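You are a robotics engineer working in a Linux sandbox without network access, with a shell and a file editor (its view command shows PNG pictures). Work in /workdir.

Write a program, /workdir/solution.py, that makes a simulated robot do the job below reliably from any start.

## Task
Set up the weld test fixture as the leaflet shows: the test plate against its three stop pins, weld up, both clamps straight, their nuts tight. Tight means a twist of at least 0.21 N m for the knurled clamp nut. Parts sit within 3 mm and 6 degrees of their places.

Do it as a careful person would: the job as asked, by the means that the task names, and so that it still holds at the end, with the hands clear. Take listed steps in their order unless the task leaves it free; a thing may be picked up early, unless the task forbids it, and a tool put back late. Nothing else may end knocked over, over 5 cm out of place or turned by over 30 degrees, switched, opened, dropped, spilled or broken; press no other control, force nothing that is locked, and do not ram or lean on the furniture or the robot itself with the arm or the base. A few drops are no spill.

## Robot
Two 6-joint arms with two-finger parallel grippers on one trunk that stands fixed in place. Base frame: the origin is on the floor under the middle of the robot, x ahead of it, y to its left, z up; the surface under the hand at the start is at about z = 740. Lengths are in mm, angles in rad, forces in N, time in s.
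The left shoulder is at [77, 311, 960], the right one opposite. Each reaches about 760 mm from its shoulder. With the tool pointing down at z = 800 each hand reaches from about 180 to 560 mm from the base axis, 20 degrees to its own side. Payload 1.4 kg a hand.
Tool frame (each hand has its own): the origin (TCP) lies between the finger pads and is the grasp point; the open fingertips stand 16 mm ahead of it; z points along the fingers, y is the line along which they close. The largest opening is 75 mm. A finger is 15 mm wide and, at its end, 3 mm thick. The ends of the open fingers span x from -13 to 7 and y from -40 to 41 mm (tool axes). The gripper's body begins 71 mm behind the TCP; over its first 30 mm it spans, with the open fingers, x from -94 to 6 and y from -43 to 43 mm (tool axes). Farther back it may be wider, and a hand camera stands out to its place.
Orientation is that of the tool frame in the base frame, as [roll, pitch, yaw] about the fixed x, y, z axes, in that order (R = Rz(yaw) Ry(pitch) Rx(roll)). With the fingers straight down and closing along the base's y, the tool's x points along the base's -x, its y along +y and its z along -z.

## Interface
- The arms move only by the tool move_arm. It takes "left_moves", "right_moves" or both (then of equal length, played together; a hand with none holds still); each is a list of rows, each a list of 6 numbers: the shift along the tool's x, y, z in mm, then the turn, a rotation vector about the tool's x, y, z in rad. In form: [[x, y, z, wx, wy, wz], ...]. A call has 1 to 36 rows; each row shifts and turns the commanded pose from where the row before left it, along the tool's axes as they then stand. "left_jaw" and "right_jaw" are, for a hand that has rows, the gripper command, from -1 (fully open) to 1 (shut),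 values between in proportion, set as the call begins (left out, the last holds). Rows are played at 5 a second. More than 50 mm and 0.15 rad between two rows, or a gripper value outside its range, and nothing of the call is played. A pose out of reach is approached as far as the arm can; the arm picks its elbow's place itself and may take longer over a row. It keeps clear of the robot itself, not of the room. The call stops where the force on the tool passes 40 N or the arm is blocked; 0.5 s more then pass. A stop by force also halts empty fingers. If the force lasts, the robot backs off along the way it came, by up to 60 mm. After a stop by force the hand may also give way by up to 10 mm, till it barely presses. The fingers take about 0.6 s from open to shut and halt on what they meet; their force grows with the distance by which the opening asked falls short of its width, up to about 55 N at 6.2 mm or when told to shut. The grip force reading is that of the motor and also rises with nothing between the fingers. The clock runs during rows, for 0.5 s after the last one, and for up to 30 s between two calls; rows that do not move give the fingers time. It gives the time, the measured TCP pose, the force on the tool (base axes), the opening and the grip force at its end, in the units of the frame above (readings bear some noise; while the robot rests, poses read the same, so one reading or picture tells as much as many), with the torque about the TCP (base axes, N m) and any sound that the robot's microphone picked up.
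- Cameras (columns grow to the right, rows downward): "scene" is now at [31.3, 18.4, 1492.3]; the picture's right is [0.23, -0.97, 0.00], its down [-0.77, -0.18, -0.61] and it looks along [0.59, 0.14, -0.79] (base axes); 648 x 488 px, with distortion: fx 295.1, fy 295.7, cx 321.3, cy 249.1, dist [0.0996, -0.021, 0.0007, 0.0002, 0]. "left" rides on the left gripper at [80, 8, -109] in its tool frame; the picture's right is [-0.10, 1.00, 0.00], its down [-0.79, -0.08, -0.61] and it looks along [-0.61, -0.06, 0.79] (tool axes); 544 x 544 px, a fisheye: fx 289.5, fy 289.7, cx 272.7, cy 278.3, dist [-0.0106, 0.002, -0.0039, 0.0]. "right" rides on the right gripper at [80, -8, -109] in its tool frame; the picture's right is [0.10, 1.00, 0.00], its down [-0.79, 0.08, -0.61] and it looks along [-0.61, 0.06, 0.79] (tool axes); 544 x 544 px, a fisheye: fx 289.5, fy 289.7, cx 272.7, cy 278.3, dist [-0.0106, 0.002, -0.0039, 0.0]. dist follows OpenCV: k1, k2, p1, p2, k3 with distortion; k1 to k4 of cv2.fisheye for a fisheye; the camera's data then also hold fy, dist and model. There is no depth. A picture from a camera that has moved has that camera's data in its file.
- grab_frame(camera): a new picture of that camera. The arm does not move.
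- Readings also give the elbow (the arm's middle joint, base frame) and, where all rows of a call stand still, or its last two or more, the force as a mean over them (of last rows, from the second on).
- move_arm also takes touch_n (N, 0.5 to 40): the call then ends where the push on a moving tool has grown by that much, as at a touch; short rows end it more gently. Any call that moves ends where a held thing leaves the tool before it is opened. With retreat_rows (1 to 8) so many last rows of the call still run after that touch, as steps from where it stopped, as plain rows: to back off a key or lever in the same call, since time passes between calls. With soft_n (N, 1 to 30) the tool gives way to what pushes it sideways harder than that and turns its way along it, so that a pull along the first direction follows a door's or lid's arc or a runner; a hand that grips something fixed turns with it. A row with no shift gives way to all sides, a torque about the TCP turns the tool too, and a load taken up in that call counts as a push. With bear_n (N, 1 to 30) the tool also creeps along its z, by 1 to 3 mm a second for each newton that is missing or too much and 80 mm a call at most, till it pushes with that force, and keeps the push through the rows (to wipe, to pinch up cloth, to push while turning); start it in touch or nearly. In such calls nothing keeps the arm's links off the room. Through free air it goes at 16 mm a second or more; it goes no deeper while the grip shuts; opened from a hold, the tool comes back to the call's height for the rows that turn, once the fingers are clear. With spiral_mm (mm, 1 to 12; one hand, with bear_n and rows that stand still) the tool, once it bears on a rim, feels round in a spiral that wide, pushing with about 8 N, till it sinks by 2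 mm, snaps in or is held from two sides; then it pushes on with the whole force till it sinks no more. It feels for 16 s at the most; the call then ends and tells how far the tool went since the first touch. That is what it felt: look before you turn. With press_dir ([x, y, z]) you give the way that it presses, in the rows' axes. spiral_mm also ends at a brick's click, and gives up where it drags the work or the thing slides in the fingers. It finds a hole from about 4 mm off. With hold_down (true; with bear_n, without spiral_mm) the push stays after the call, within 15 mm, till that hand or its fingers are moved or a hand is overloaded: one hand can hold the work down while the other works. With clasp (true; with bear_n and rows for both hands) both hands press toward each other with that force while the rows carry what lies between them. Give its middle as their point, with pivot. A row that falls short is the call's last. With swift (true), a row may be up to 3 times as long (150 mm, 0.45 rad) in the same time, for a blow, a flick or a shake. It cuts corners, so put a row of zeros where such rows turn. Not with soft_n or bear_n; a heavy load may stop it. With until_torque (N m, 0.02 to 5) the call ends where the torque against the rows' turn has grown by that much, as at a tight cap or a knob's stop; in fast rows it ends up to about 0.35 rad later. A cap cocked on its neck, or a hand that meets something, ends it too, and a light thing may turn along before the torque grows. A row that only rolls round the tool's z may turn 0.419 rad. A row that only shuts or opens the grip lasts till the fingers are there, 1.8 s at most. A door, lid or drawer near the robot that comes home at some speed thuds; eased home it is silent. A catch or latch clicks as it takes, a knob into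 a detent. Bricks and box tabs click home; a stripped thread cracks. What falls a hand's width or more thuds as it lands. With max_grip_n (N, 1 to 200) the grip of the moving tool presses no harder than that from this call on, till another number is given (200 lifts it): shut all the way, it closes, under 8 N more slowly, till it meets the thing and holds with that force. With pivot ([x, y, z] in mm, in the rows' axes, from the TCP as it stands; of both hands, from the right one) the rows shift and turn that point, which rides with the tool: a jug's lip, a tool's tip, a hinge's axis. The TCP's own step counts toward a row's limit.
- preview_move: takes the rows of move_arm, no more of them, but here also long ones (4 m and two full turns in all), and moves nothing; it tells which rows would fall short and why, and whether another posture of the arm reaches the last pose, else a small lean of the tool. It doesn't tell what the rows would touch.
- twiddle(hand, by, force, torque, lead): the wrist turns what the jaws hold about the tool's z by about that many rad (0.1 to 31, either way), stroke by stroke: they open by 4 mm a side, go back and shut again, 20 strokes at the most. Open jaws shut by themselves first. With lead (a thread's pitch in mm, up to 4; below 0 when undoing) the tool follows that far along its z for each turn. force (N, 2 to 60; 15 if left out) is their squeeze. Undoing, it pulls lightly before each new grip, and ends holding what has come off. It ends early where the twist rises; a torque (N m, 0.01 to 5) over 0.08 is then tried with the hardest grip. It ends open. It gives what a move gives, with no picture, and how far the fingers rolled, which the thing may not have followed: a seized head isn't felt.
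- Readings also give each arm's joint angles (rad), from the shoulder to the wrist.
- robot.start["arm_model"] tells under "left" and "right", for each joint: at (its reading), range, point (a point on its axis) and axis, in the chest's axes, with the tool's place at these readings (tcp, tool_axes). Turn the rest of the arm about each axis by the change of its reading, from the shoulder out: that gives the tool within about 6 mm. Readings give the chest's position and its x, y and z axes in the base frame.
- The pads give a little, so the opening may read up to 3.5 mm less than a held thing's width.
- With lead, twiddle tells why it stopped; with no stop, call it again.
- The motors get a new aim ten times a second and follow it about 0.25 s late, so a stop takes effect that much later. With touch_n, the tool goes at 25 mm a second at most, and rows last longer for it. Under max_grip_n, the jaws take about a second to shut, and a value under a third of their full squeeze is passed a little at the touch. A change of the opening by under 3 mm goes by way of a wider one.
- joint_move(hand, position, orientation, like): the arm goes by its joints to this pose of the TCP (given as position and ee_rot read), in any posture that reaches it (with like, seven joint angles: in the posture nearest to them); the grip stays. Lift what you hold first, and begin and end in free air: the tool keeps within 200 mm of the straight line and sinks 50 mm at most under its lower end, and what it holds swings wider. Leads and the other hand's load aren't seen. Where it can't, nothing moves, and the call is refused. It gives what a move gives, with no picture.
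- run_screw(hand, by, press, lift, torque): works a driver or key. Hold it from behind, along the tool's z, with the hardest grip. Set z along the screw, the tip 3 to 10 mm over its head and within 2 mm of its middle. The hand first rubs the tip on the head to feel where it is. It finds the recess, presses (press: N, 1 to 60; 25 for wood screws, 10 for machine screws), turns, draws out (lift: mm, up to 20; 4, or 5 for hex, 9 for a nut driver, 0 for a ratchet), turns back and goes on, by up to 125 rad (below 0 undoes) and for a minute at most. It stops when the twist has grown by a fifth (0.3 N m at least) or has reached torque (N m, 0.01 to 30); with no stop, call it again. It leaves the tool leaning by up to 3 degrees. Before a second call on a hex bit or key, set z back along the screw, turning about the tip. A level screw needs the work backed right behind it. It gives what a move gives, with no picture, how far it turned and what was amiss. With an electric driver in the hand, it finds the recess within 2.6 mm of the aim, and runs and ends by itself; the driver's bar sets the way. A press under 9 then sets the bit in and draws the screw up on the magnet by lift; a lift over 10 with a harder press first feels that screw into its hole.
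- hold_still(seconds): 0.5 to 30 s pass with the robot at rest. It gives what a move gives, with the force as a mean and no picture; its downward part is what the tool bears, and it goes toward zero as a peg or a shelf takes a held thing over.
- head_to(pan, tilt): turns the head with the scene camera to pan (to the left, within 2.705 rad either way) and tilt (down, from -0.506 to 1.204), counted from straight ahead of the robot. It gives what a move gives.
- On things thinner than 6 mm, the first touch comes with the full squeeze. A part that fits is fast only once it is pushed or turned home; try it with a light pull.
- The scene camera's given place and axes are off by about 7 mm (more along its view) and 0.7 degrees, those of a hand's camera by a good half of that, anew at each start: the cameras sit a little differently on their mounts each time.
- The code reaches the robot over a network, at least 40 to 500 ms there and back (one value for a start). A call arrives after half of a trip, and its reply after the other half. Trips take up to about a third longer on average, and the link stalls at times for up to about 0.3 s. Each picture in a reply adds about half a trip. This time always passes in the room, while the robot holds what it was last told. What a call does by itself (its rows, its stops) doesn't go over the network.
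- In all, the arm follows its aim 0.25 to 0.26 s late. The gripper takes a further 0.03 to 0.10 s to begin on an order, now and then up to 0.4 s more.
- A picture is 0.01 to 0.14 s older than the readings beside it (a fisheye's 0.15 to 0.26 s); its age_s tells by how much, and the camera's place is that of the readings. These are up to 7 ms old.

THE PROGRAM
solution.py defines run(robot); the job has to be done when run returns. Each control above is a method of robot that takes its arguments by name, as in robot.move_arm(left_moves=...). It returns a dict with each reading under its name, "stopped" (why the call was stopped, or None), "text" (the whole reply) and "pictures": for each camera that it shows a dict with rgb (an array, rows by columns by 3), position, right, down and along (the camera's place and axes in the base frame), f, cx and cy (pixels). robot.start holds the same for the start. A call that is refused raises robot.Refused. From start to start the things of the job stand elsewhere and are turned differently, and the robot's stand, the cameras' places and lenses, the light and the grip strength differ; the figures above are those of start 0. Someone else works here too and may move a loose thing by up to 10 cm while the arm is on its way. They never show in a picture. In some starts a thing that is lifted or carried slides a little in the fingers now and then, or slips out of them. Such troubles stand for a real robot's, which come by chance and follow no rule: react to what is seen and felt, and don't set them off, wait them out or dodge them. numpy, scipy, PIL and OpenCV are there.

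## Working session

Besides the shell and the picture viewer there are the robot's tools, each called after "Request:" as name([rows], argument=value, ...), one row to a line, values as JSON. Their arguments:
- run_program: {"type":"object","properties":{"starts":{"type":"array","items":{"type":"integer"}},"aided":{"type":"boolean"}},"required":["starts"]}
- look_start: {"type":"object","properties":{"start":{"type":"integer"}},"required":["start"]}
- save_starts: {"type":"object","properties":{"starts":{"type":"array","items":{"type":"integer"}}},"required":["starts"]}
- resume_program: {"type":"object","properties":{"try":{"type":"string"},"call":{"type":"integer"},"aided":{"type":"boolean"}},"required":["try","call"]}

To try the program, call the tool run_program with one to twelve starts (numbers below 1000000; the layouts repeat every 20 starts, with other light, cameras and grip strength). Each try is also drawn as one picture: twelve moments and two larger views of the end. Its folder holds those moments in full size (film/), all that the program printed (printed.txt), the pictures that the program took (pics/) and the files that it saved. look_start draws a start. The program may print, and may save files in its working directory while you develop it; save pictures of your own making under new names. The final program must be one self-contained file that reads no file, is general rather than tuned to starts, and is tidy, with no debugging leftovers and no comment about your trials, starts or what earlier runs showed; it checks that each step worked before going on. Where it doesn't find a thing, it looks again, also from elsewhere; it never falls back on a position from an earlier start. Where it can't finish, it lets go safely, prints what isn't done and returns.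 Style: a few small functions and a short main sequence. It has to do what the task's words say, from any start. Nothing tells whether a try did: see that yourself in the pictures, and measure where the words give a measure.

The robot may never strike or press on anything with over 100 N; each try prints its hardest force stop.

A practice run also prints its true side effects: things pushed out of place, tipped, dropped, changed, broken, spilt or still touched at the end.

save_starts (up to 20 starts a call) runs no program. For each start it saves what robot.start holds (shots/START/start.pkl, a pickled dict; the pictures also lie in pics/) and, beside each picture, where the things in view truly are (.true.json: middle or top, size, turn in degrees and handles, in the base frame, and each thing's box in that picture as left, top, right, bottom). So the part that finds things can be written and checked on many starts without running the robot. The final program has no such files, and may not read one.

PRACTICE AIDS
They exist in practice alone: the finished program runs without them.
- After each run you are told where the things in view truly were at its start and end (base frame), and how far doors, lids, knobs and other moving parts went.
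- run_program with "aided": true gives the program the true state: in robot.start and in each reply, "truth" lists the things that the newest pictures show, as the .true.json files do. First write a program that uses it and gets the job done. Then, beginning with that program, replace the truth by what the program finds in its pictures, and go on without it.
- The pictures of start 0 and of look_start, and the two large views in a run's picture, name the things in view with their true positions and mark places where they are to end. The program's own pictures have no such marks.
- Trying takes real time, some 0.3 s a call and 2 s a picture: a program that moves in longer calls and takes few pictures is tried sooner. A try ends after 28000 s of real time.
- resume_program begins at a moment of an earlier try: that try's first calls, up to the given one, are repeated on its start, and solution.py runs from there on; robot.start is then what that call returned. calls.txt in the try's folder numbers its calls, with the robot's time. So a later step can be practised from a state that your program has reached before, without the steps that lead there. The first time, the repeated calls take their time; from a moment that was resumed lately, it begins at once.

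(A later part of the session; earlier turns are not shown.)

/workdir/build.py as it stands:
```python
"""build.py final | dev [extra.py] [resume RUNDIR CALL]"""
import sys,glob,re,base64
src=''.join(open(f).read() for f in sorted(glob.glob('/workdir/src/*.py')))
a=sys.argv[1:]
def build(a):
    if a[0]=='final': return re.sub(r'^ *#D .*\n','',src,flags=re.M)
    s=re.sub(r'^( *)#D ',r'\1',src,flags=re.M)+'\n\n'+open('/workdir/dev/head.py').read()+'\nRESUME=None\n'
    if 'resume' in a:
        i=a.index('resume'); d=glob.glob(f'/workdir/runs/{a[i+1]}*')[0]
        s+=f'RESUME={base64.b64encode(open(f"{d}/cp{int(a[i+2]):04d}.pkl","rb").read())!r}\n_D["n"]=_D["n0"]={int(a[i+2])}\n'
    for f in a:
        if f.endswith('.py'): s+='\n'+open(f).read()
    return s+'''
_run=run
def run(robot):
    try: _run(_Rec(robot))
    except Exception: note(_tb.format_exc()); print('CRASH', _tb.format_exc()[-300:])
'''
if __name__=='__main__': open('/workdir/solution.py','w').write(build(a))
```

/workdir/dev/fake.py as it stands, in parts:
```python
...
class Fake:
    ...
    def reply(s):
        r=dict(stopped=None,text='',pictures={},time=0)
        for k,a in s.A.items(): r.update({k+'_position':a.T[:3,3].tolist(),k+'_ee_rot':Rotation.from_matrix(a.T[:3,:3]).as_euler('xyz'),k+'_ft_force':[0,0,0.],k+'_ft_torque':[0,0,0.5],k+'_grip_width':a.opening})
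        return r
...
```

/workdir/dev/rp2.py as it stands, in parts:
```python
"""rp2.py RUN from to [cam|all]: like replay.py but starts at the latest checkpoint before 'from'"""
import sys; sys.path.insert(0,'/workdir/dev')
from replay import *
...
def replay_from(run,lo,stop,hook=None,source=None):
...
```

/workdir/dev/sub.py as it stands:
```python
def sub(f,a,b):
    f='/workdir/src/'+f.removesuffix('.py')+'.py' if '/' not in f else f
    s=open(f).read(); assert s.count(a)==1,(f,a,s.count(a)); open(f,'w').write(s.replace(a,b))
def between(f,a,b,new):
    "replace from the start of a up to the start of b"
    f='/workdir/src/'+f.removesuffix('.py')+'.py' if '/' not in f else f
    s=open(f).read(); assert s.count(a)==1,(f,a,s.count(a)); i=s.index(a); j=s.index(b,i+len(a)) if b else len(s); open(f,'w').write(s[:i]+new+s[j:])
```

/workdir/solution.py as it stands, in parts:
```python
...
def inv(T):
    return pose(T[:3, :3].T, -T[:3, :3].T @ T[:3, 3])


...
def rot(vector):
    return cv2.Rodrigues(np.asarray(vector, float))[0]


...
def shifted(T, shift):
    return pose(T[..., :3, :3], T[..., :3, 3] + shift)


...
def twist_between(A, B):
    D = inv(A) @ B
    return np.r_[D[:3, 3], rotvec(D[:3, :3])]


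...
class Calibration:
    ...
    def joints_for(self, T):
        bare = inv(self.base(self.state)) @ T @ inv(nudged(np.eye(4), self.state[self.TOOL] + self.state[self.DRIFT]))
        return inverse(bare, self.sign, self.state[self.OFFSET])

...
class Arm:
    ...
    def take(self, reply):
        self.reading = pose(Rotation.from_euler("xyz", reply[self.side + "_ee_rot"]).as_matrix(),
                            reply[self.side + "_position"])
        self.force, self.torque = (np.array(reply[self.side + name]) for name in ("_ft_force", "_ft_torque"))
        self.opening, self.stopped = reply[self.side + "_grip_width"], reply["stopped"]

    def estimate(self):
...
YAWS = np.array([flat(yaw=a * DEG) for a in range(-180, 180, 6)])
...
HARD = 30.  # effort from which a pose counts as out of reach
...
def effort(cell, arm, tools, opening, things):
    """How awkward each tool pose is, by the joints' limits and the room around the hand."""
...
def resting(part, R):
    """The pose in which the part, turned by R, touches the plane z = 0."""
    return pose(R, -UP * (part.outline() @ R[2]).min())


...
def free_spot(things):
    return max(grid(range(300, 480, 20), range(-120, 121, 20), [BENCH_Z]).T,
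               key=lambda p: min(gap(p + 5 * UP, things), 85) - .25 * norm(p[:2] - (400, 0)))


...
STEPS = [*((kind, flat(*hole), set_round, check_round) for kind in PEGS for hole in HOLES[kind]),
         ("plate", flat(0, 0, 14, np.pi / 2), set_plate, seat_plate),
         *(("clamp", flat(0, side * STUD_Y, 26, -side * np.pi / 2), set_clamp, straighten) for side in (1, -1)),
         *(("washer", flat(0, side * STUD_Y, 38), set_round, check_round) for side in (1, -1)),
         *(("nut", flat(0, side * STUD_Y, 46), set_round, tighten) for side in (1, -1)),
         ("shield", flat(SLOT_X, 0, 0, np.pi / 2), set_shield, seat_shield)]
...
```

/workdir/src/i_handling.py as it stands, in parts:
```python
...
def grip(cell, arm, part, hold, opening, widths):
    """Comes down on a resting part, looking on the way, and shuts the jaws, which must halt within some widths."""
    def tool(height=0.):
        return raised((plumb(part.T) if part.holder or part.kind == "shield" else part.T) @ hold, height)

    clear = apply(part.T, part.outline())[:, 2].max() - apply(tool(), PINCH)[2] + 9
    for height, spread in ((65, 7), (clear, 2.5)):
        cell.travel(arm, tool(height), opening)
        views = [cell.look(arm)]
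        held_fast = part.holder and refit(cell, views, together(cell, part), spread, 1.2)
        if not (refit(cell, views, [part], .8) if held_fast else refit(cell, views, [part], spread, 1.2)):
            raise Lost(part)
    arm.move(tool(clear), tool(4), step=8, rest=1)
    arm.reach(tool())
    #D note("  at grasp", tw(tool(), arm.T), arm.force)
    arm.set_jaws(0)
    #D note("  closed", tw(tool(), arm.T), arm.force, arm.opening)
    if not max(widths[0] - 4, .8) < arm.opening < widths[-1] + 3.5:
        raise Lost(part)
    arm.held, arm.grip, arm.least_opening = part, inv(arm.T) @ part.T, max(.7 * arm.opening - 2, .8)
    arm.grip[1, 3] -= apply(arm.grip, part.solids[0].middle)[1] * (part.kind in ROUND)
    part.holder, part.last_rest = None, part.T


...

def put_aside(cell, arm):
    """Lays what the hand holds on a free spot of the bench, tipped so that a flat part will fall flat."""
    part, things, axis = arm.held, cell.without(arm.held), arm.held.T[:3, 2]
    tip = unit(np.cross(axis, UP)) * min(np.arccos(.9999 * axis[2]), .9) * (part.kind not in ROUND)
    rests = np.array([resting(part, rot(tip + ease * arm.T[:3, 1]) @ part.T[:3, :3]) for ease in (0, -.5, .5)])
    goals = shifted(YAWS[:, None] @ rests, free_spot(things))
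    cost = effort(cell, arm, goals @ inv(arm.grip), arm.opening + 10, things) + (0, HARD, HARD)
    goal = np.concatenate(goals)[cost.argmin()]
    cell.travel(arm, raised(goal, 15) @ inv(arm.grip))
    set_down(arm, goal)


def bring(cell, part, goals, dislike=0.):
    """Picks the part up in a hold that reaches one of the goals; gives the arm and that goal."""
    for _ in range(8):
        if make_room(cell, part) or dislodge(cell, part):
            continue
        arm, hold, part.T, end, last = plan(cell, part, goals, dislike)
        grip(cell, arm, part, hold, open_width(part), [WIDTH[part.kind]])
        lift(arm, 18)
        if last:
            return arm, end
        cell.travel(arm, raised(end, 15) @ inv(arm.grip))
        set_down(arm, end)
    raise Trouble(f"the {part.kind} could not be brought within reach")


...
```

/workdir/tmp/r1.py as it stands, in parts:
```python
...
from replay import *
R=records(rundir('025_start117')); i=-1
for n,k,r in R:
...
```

```bash
cd /workdir && cat src/c_vision.py src/e_finding.py
```

```text
# ---------------------------------------------------------------- fitting shapes to pictures

class View:
    """One picture with its lens and the camera's pose T."""

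    def __init__(self, picture):
        self.rgb = picture["rgb"].astype(np.float32)
        self.focal = np.array([picture["f"], picture.get("fy", picture["f"])])
        self.centre = np.array([picture["cx"], picture["cy"]])
        self.fisheye = picture.get("model") == "fisheye"
        dist = list(picture.get("dist", [0] * 5))
        self.bend = (dist if self.fisheye else [dist[0], dist[1], dist[4]])[::-1] + [1]
        axes = np.array([picture["right"], picture["down"], picture["along"]]).T
        self.T = pose(rot(rotvec(axes)), picture["position"])
        self.hands, self.anchored = [], False

    @property
    def eye(self):
        return self.T[:3, 3]

    def project(self, points):
        local = apply(inv(self.T), points)
        off = norm(local[..., :2]) + 1e-9
        t = np.arctan2(off, local[..., 2])
        t = np.minimum(t, 1.5) if self.fisheye else np.tan(np.minimum(t, 1.1))
        return local[..., :2] * (t * np.polyval(self.bend, t * t) / off)[..., None] * self.focal + self.centre

    def rays(self, pixels):
        bent = (np.asarray(pixels, float) - self.centre) / self.focal
        t = norm(bent)
        for _ in range(6):
            t = norm(bent) / np.polyval(self.bend, t * t)
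        t = (t if self.fisheye else np.arctan(t))[..., None]
        return np.concatenate([unit(bent) * np.sin(t), np.cos(t)], -1) @ self.T[:3, :3].T

    def shows(self, pixels, border=4):
        inside = np.all((pixels > border) & (pixels < np.array(self.rgb.shape[1::-1]) - 1 - border), -1)
        return inside & (norm((pixels - self.centre) / self.focal) < (1.02 if self.fisheye else 9))

    def colours(self, pixels):
        return cv2.remap(self.rgb, pixels.astype(np.float32), None, cv2.INTER_CUBIC, borderMode=cv2.BORDER_REPLICATE)


def cast(eye, rays, bodies):
    """Depth and paint of what each ray meets first."""
    depth, paint = np.full(len(rays), np.inf), np.full(len(rays), PAINT["bench"])
    for body in bodies:
        local_eye, local_rays = apply(inv(body.T), eye), rays @ body.T[:3, :3]
        for solid in body.solids + body.patches:
            reach, face = solid.hit(local_eye, local_rays, body.T[2, :3], 1.5 * (body.kind == "hand"))
            paint = np.where(reach < depth, face, paint)
            depth = np.minimum(depth, reach)
    return depth, paint


class Edges:
    """The visible edge points of some bodies, and how edge-like the picture is across each."""
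    STEP = .5

    def __init__(self, view, bodies, scene, span):
        points, directions = map(np.vstack, zip(*(b.edges(view.eye) for b in bodies)))
        scene = list(dict.fromkeys([*bodies, *scene, *view.hands]))
        pixels, sight = view.project(points), points - view.eye
        keep = view.shows(pixels) & (cast(view.eye, unit(sight), scene)[0] > norm(sight) - 1.5)
        points, pixels = points[keep], pixels[keep]
        tangents = view.project(points + directions[keep]) - pixels
        normals = unit(tangents)[:, ::-1] * (1, -1)
        before, after = (cast(view.eye, view.rays(pixels + s * normals), scene)[1] for s in (-1.2, 1.2))
        keep = (before != after) & (np.maximum(before, after) < PAINT["hand"])
        self.view, self.points, self.pixels, self.normals = view, points[keep], pixels[keep], normals[keep]
        self.before, self.after = before[keep], after[keep]
        self.weights = np.minimum(norm(tangents[keep]) / 1.2, 1) * np.where(self.before // 2 == self.after // 2, .4, 1)
        self.offsets = np.arange(-span, span + .1, self.STEP)
        self.score = self.strength = np.zeros((0, len(self.offsets)))
        if keep.any():
            self.rate()

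    def rate(self):
        """Scores each offset by its contrast and by how well the colours on both sides fit."""
        offsets = np.arange(self.offsets[0] - 2, self.offsets[-1] + 2.1, self.STEP)
        line = self.pixels[:, None] + offsets[:, None] * self.normals[:, None]
        sideways = (self.normals[:, ::-1] * (1, -1))[:, None]
        profile = np.mean([self.view.colours(line + s * sideways) for s in (-1.5, -.5, .5, 1.5)], 0).clip(0)
        self.strength = norm(gaussian_filter1d(profile, 1.3, axis=1, order=1))[:, 4:-4] / self.STEP
        logs, palette = np.log(profile + 10), np.log(PALETTE + 10)
        wanted = (palette[self.after] - palette[self.before])[:, None]
        miss = logs[:, 8:] - logs[:, :-8] - wanted
        tint, wanted_tint = (norm(v - v.mean(-1, keepdims=True)) for v in (miss, wanted))
        light = .3 + np.abs(wanted.mean(-1)) * np.where(miss.mean(-1) * wanted.mean(-1) > 0, 1.2, .3) + .4 * wanted_tint
        fit = np.exp(-.5 * (miss.mean(-1) / light) ** 2 - .5 * (tint / (.09 + .4 * wanted_tint + .06 * np.abs(wanted.mean(-1)))) ** 2)
        contrast = self.strength / (profile[:, 4:-4].mean(-1) + 40)
        peak = self.strength >= maximum_filter1d(self.strength, 5, axis=1)
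        peak[:, [0, -1]] = False
        self.score = peak * fit * contrast ** 2 / (contrast ** 2 + .05 ** 2)

    def slopes(self, T):
        """How far each edge moves across itself for a twist along the axes of T."""
        moved = (apply(nudged(T, twist * 1e-4) @ inv(T), self.points) for twist in np.eye(6))
        return np.stack([np.sum((self.view.project(m) - self.pixels) * self.normals, 1) for m in moved], 1) * 1e4


def search(score, weights, offsets, slopes, centre, spread):
    """Coarse search for the twist that lays the most edge points on edges of the picture."""
    random, rows = np.random.default_rng(0), np.arange(len(score))
    best, seeds = centre, centre[None]
    for scale in (1.2, .6, .3, .15, .07):
        blur = max(np.sqrt(np.mean(np.sum((slopes * spread) ** 2, 1))) * scale * .3, .7) / Edges.STEP
        field = np.max([np.roll(score, k, 1) * np.exp(-.5 * (k / blur) ** 2)
                        for k in range(-int(2.5 * blur), int(2.5 * blur) + 1)], 0)
        twists = seeds[random.integers(len(seeds), size=700)] + random.normal(size=(700, 6)) * spread * scale
        twists[0] = best
        columns = np.round((twists @ slopes.T - offsets[0]) / Edges.STEP).astype(int)
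        merit = (field[rows, columns.clip(0, len(offsets) - 1)] * (columns >= 0) * (columns < len(offsets))) @ weights
        seeds = twists[np.argsort(.2 * np.sum(((twists - centre) / spread) ** 2, 1) - merit)[:8]]
        best = seeds[0]
    return best


def settle(score, strength, weights, offsets, slopes, twist, centre, spread):
    """Robust least squares on the nearest edges: the twist, its information and each point's agreement."""
    rows = np.arange(len(score))
    for width in (1.5, 1., .7, .5, .5):
        expected = slopes @ twist
        column = np.argmax(score * np.exp(-.5 * ((offsets - expected[:, None]) / (1.5 * width)) ** 2), 1)
        column = column.clip(1, len(offsets) - 2)
        a, b, c = (strength[rows, column + k] for k in (-1, 0, 1))
        found = offsets[column] + Edges.STEP * np.clip((c - a) / (2 * np.maximum(2 * b - a - c, 1e-6)), -.5, .5)
        trust = weights * score[rows, column] / (1 + ((found - expected) / width) ** 2) ** 2 / .4 ** 2
        information = slopes.T @ (slopes * trust[:, None])
        twist = np.linalg.solve(information + np.diag(spread ** -2.), slopes.T @ (trust * found) + centre / spread ** 2)
    return twist, information, (np.abs(found - slopes @ twist) < 1.) & (score[rows, column] > .2)


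class Fit:
    """Moves the bodies, or with of_camera the one view and its hand, until edges and pictures agree."""

    def __init__(self, views, bodies, scene, spread, of_camera=False, frame=None):
        movers = [views[0], *views[0].hands[:1]] if of_camera else bodies
        prior = frame = movers[-1].T if frame is None else frame
        links, spread = [inv(frame) @ m.T for m in movers], np.maximum(spread, 1e-5)
        self.share, self.count, self.information = 0., 0., np.zeros((6, 6))
        reach = np.max(spread[:3]) + np.max(spread[3:]) * (150 if of_camera else 30)
        nearest = max(min(norm(v.eye - frame[:3, 3]) for v in views), 100)
        for first, span in ((True, int(np.clip(800 * reach / nearest, 5, 45))), (False, 4), (False, 3)):
            sets = [Edges(view, bodies, scene, span) for view in views]
            score, strength, weights = (np.concatenate([getattr(e, name) for e in sets])
                                        for name in ("score", "strength", "weights"))
            if len(weights) < 6:
                break
            slopes = np.vstack([e.slopes(frame) for e in sets]) * (-1 if of_camera else 1)
            centre, offsets = twist_between(frame, prior), sets[0].offsets
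            twist = search(score, weights, offsets, slopes, centre, spread) if first else np.zeros(6)
            twist, self.information, agree = settle(score, strength, weights, offsets, slopes, twist, centre, spread)
            frame = nudged(frame, twist)
            for mover, link in zip(movers, links):
                mover.T = frame @ link
            self.count, self.share = weights @ agree, weights @ agree / weights.sum()
            #D self.sets, self.agree = sets, agree
        self.change = twist_between(prior, frame)
        #D fitted(self, views, bodies, of_camera)


# ---------------------------------------------------------------- finding things

def in_work_area(points):
    return (np.abs(points[..., 0] - 530) < 290) & (np.abs(points[..., 1]) < 520) & (points[..., 2] < BENCH_Z + 75)


def surface_points(view, rays, depth):
    return view.eye + rays * np.minimum(depth, (BENCH_Z - view.eye[2]) / np.minimum(rays[:, 2], -1e-3))[:, None]


class Evidence:
    """For each paint, how much better it explains each pixel than the known scene does."""

    def __init__(self, view, scene, grounds=("bench", "base", "hole", "label", "black", "wood", "bore", "rust", "weld", "red")):
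        self.view, self.scene, self.stride = view, [*scene, *view.hands], 2 if view.fisheye else 1
        rgb = (cv2.GaussianBlur(view.rgb, (3, 3), 0) if view.fisheye else view.rgb)[::self.stride, ::self.stride]
        shape = rgb.shape[:2]
        pixels = np.stack(np.mgrid[:shape[0], :shape[1]][::-1], -1).reshape(-1, 2) * self.stride
        rays = view.rays(pixels)
        depth, paint = cast(view.eye, rays, self.scene)
        points = surface_points(view, rays, depth)
        usable = view.shows(pixels) & (paint < PAINT["hand"])
        area = usable & in_work_area(points) & np.isin(paint - paint % 2, [PAINT[name] for name in grounds])
        self.rays, self.points = rays.reshape(*shape, 3), points.reshape(*shape, 3)
        self.depth, self.usable, self.area, paint = (a.reshape(shape) for a in (depth, usable, area, paint))
        bare = self.area & (paint == PAINT["bench"])
        self.logs = np.log(rgb * PALETTE[PAINT["bench"]] / (np.median(rgb[bare], 0) + 1 if bare.any() else 80) + 8)
        self.known = np.maximum(self.likelihood(PAINT["bench"]), -.5)
        for p in np.unique(paint):
            near = cv2.dilate((paint == p).astype(np.uint8), np.ones((3, 3))) > 0
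            self.known[near] = np.maximum(self.known[near], self.likelihood(p, near))
        self.maps = {}

    def likelihood(self, paint, where=slice(None)):
        usual = np.log(PALETTE[paint] + 8)
        miss = self.logs[where] - usual
        light = miss.mean(-1)
        tint = .028 + .8 / np.exp(usual.mean()) + .14 * norm(usual - usual.mean()) * (paint != PAINT["bench"])
        shade = np.where(light < 0, .7 if paint == PAINT["bench"] else .45, .42 if paint % 2 else .33)
        return -.5 * (light / shade) ** 2 - 4 * np.log1p((norm(miss - light[..., None]) / tint) ** 2 / 8) - 2 * np.log(tint)

    def gain(self, paint):
        if paint not in self.maps:
            self.maps[paint] = (np.tanh((self.likelihood(paint) - self.known) / 3) * self.usable).astype(np.float32)
        return self.maps[paint]

    def match(self, body, slack):
        """Best total and mean gain of the body's picture within some mm of its pose, and that pose."""
        middle, pixels = body.middle, self.view.project(apply(body.T, np.vstack([s.corners for s in body.solids])))
        pad = int(slack * self.view.focal[0] / max(norm(middle - self.view.eye), 100) / self.stride) + 1
        (x0, y0), (x1, y1) = np.clip(np.array([pixels.min(0), pixels.max(0) + 3]) / self.stride, 0, self.depth.shape[::-1]).astype(int)
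        if x1 <= x0 or y1 <= y0:
            return 0., 0., body.T
        depth, paint = (a.reshape(y1 - y0, -1) for a in cast(self.view.eye, self.rays[y0:y1, x0:x1].reshape(-1, 3), [body]))
        seen = (depth < self.depth[y0:y1, x0:x1] + slack) & self.usable[y0:y1, x0:x1]
        total = -1e-4 * norm(np.mgrid[-pad:pad + 1, -pad:pad + 1].T)
        for p in np.unique(paint[seen]):
            total += cv2.matchTemplate(np.pad(self.gain(p), pad)[y0:y1 + 2 * pad, x0:x1 + 2 * pad],
                                       (seen & (paint == p)).astype(np.float32), cv2.TM_CCORR)
        shift = (np.array(np.unravel_index(total.argmax(), total.shape))[::-1] - pad) * self.stride
        ray = self.view.rays(self.view.project(middle) + shift)
        found = self.view.eye + ray * (middle[2] - self.view.eye[2]) / min(ray[2], -.05)
        return total.max(), total.max() / max(seen.sum(), .6 * np.isfinite(depth).sum(), 1), shifted(body.T, (found - middle) * (1, 1, 0))

    def spots(self, body, count):
        """Places on the grounds where the body's main colour gathers."""
        solid = body.solids[0]
        scale = self.view.focal[0] / np.median(norm(self.points[self.area] - self.view.eye)) / self.stride
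        heat = np.maximum(self.gain(solid.paint), self.gain(solid.paint + 1)).clip(0) * self.area
        size = max(.35 * solid.radius * scale, 1.2)
        heat = cv2.GaussianBlur(heat, (0, 0), size) - cv2.GaussianBlur(np.maximum(heat, .6 * (self.known < 3)), (0, 0), 3 * size)
        for _ in range(count):
            y, x = np.unravel_index(heat.argmax(), heat.shape)
            if heat[y, x] > .04:
                yield self.points[y, x]
            cv2.circle(heat, (int(x), int(y)), int(3 * size) + 1, 0., -1)

    def find(self, body, rests):
        """Looks for the body, in any of some resting poses, all over the picture; gives the best quality and pose."""
        results, before = [(0., None)], body.T
        for spot in self.spots(body, 7):
            matches, ray = [], unit(spot - self.view.eye)
            for rest in rests:
                middle = apply(rest, body.solids[0].middle)
                body.T = shifted(rest, spot + (ray * middle[2] / ray[2] - middle) * (1, 1, 0))
                matches.append(self.match(body, 4 + .5 * body.solids[0].radius))
            body.T = best_of(matches)[2]
            _, gain, body.T = self.match(body, 4)
            if gain > best_of(results)[0]:
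                fit = Fit([self.view], [body], self.scene, np.array([3, 3, 0, 0, 0, .08]), frame=pose(p=body.T[:3, 3]))
                if fit.count > 4 and in_work_area(body.T[:3, 3]) and gap(body.middle, self.scene) > 1:
                    results.append((self.match(body, 1)[1] * fit.share, body.T))
        body.T = before
        #D note("  find", body.kind, [("%.2f" % q, T[:2, 3].round()) for q, T in results[1:]])
        return best_of(results)


def meeting_point(eyes, points):
    """Where the lines of sight from some eyes through some points come nearest to each other."""
    across = [np.eye(3) - .998 * np.outer(ray, ray) for ray in unit(np.subtract(points, eyes))]
    return np.linalg.solve(sum(across), sum(a @ p for a, p in zip(across, points)))


def pin_down(views, scene, body, rests):
    """Finds how a body lies or leans near its present place, from two views; gives the quality of the match."""
    evidence, random = [Evidence(view, scene) for view in views], np.random.default_rng(0)
    solid, start, may_sink = body.solids[0], body.middle, 14 if body.kind == "shield" else 2

    def tried(R, point, slack):
        body.T = pose(R, point - R @ solid.middle)
        totals, _, poses = zip(*(e.match(body, slack) for e in evidence))
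        point = meeting_point([view.eye for view in views], [apply(T, solid.middle) for T in poses])
        outline = (solid.points[::3] - solid.middle) @ R.T + point
        room = min(outline[:, 2].min() - BENCH_Z + 2, gap(outline, scene) + may_sink)
        return sum(totals) / (1 + (max(-room, room - 16, 0) / (5 + 2 * slack)) ** 2), R, point

    def refined(R, point, boldness):
        for turn, slack in ((.4, 9), (.25, 5), (.15, 3), (.15, 3), (.08, 2), (.04, 1)):
            turns = [np.zeros(3), *random.normal(size=(14 * boldness, 3)) * turn]
            merit, R, point = best_of(tried(rot(t) @ R, point, slack) for t in turns)
        body.T = pose(R, point - R @ solid.middle)
        for spread in (2.5, 1.2):
            fit = Fit(views, [body], scene, np.repeat([spread, .7 * spread / solid.radius], 3), frame=pose(p=point))
        quality = (fit.count > 12) * fit.share * (.5 + np.mean([e.match(body, 1)[1] for e in evidence]))
        return merit * fit.share * (1 - .08 * boldness), quality, body.T

    seeds = sorted((tried(rest[:3, :3], start, 10 + .4 * solid.radius) for rest in rests), key=lambda seed: -seed[0])
    _, quality, body.T = best_of(refined(R, point, boldness) for _, R, point in seeds[:6] for boldness in (0, 1))
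    #D note("  pin down", body.kind, "%.2f" % quality, body.middle, body.T[:3, 2] * 100)
    return quality
```

```bash
cd /workdir && export OMP_NUM_THREADS=1 OPENBLAS_NUM_THREADS=1; cat > tmp/t2.py <<'E'
import sys; sys.path.insert(0,'/workdir/dev')
from rp2 import *
import re
new=open('/workdir/src/i_handling.py').read()
fn=new[new.index('def put_aside'):new.index('def bring')].replace("    cell.travel","    print('cost',cost.min(0),arm.calibration.joints_for(goal@inv(arm.grip)),goal.round(2)); raise SystemExit\n    cell.travel")
def hook(g): exec(fn,g)
replay_from('025_start117',930,945,hook)
E
python3 tmp/t2.py; python3 build.py final; grep -n "#D\|note(" solution.py; wc solution.py; python3 - <<'E'
import ast,collections,re
s=open('/workdir/solution.py').read(); t=ast.parse(s)
names=[n.name for n in ast.walk(t) if isinstance(n,(ast.FunctionDef,ast.ClassDef))]+[x.id for n in t.body if isinstance(n,ast.Assign) for x in ast.walk(n) if isinstance(x,ast.Name) and isinstance(x.ctx,ast.Store)]
print([n for n in set(names) if len(re.findall(r'\b'+n+r'\b',s))<2])
st={n.attr for n in ast.walk(t) if isinstance(n,ast.Attribute) and isinstance(n.ctx,ast.Store)}; ld={n.attr for n in ast.walk(t) if isinstance(n,ast.Attribute) and isinstance(n.ctx,ast.Load)}
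print('unused attrs',st-ld)
for f in ast.walk(t):
    if isinstance(f,ast.FunctionDef):
        a={n.id for n in ast.walk(f) if isinstance(n,ast.Name) and isinstance(n.ctx,ast.Store)}|{x.arg for x in f.args.args}; b={n.id for n in ast.walk(f) if isinstance(n,ast.Name) and isinstance(n.ctx,ast.Load)}
        if a-b-{'_','self'}: print(f.name,a-b-{'_','self'})
print([l for l in s.split('\n') if '  # ' in l]); print(max(map(len,s.split('\n'))))
E
```

```text
Trying again: the washer does not go in.
cost [  inf   inf 483.8] (array([ 0.8,  0.7,  2.4, -1.1,  1.6, -0.2]), np.float64(0.34299323137085996)) [[  0.7  -0.7   0.3 400. ]
 [  0.6   0.7   0.3   0. ]
 [ -0.4  -0.    0.9 744.3]
 [  0.    0.    0.    1. ]]
  2022  13018 101501 solution.py
[]
unused attrs {'weights', 'force', 'change', 'score'}
set_plate {'seat'}
['COLOURS = dict(  # of level and of upright faces', '        self.holder = None  # the rack or stand that it sits in', '        self.last_rest = None  # where it was picked up', "BLOCK = 22.  # height of the fixture's base and of both racks; their frames lie in their top faces", "THREAD_TOP, PITCH = 54.6, 1.5  # where a nut's underside is when its thread takes", 'PINCH = np.array([5., 0., 14.])  # between the finger corners that lie lowest when the tool leans forward', '        self.displaced = {}  # where things stood before the work shifted them', '        with contextlib.suppress(Trouble):  # each is looked for more closely when its turn comes', 'HARD = 30.  # effort from which a pose counts as out of reach', '            via[:, :stops.shape[1]] = np.inf  # a peg does not stand on its shank', '    for i in itertools.takewhile(bool, ranked[:20]):  # those that are better than staying', 'NOSE = np.array([-3.6, 0., 15.4])  # the edge of the shut fingertips that leads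 when the tool leans forward', '        turn, before = turn_from(seat, part) - .7 * DEG, turn  # the nut will drag it a little clockwise', "        twist = twists[-1] - np.median(twists)  # less the joints' friction", '    for _ in range(5):  # down onto the rail behind the slot', '    while right > 1.6 and aim[0] > -20:  # back until the corner is in the slot', "    for _ in range(4):  # along to the slot's end, and rocking the other corner down", '    if inside.all():  # the slot leaves it little else than to lean', '        part.T = turned(part.T, part.T[:3, 0] * np.pi, part.middle)  # these are the same either way up']
138
```

```bash
cd /workdir && export OMP_NUM_THREADS=1 OPENBLAS_NUM_THREADS=1; python3 - <<'E'
import sys; sys.path.insert(0,'dev')
from sub import *
between('i_handling','    rests = np.array([resting(part, rot(tip + ease','    goal = np.concatenate(goals)','''    pitches = np.linspace(-1, 1, 5)
    rests = np.array([resting(part, rot(tip + pitch * arm.T[:3, 1]) @ part.T[:3, :3]) for pitch in pitches])
    goals = shifted(YAWS[:, None] @ rests, free_spot(things))
    cost = effort(cell, arm, goals @ inv(arm.grip), arm.opening + 10, things) + 2 * HARD * np.abs(pitches)
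''')
sub('d_arm','''        self.force, self.torque = (np.array(reply[self.side + name]) for name in ("_ft_force", "_ft_torque"))
        self.opening, self.stopped = reply[self.side + "_grip_width"], reply["stopped"]
''','''        self.opening, self.torque = reply[self.side + "_grip_width"], reply[self.side + "_ft_torque"]
        self.stopped = reply["stopped"]
        #D self.force = np.array(reply[self.side + "_ft_force"])
''')
sub('c_vision','        self.change = twist_between(prior, frame)\n','        #D self.change = twist_between(prior, frame)\n')
E
python3 tmp/t2.py; python3 build.py final; grep -n "\.force\|\.change\|\.torque" solution.py; python3 -c "import ast;ast.parse(open('/workdir/solution.py').read())"; tail -32 solution.py
```

```text
Trying again: the washer does not go in.
cost [  inf   inf   inf 483.8  60.4] (array([ 0.8,  0.7,  1.9, -0.1,  1.7, -0. ]), np.float64(0.8247690427212881)) [[  0.5  -0.6   0.6 400. ]
 [  0.3   0.8   0.5   0. ]
 [ -0.8  -0.1   0.6 748.6]
 [  0.    0.    0.    1. ]]
611:        self.opening, self.torque = reply[self.side + "_grip_width"], reply[self.side + "_ft_torque"]
1643:        twists.append(arm.torque[2])

ATTEMPTS = 7
STEPS = [*((kind, flat(*hole), set_round, check_round) for kind in PEGS for hole in HOLES[kind]),
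         ("plate", flat(0, 0, 14, np.pi / 2), set_plate, seat_plate),
         *(("clamp", flat(0, side * STUD_Y, 26, -side * np.pi / 2), set_clamp, straighten) for side in (1, -1)),
         *(("washer", flat(0, side * STUD_Y, 38), set_round, check_round) for side in (1, -1)),
         *(("nut", flat(0, side * STUD_Y, 46), set_round, tighten) for side in (1, -1)),
         ("shield", flat(SLOT_X, 0, 0, np.pi / 2), set_shield, seat_shield)]


def assemble(cell):
    for step in STEPS[len(cell.placed):]:
        do_step(cell, *step)
    for stand, home in cell.displaced.items():
        turn_back(cell, stand, home)


def clear_hands(cell):
    for action in (free_hands, lambda c: c.park(c.right), lambda c: c.park(c.left)) * 2:
        with contextlib.suppress(Trouble, cell.robot.Refused):
            action(cell)


def run(robot):
    cell = Cell(robot)
    try:
        survey(cell)
        assemble(cell)
        print("The fixture is set up.")
    except (Trouble, robot.Refused) as trouble:
        print(f"Stopped: {trouble}. Not done:", ", ".join(step[0] for step in STEPS[len(cell.placed):]) or "tidying up")
    clear_hands(cell)
```

```bash
cd /workdir && python3 - <<'E'
import sys; sys.path.insert(0,'dev')
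from sub import *
sub('k_main','''    for step in STEPS[len(cell.placed):]:
        do_step''','''    for step in STEPS:
        #D if any(step is done for done in STEPS[:len(cell.placed)]): continue
        do_step''')
E
python3 build.py final; python3 -c "
import importlib.util,sys
g={};exec(open('/workdir/solution.py').read(),g);print(len(g['STEPS']))"; mkdir -p old/src_026; cp src/*.py old/src_026/
```

```text
16
```

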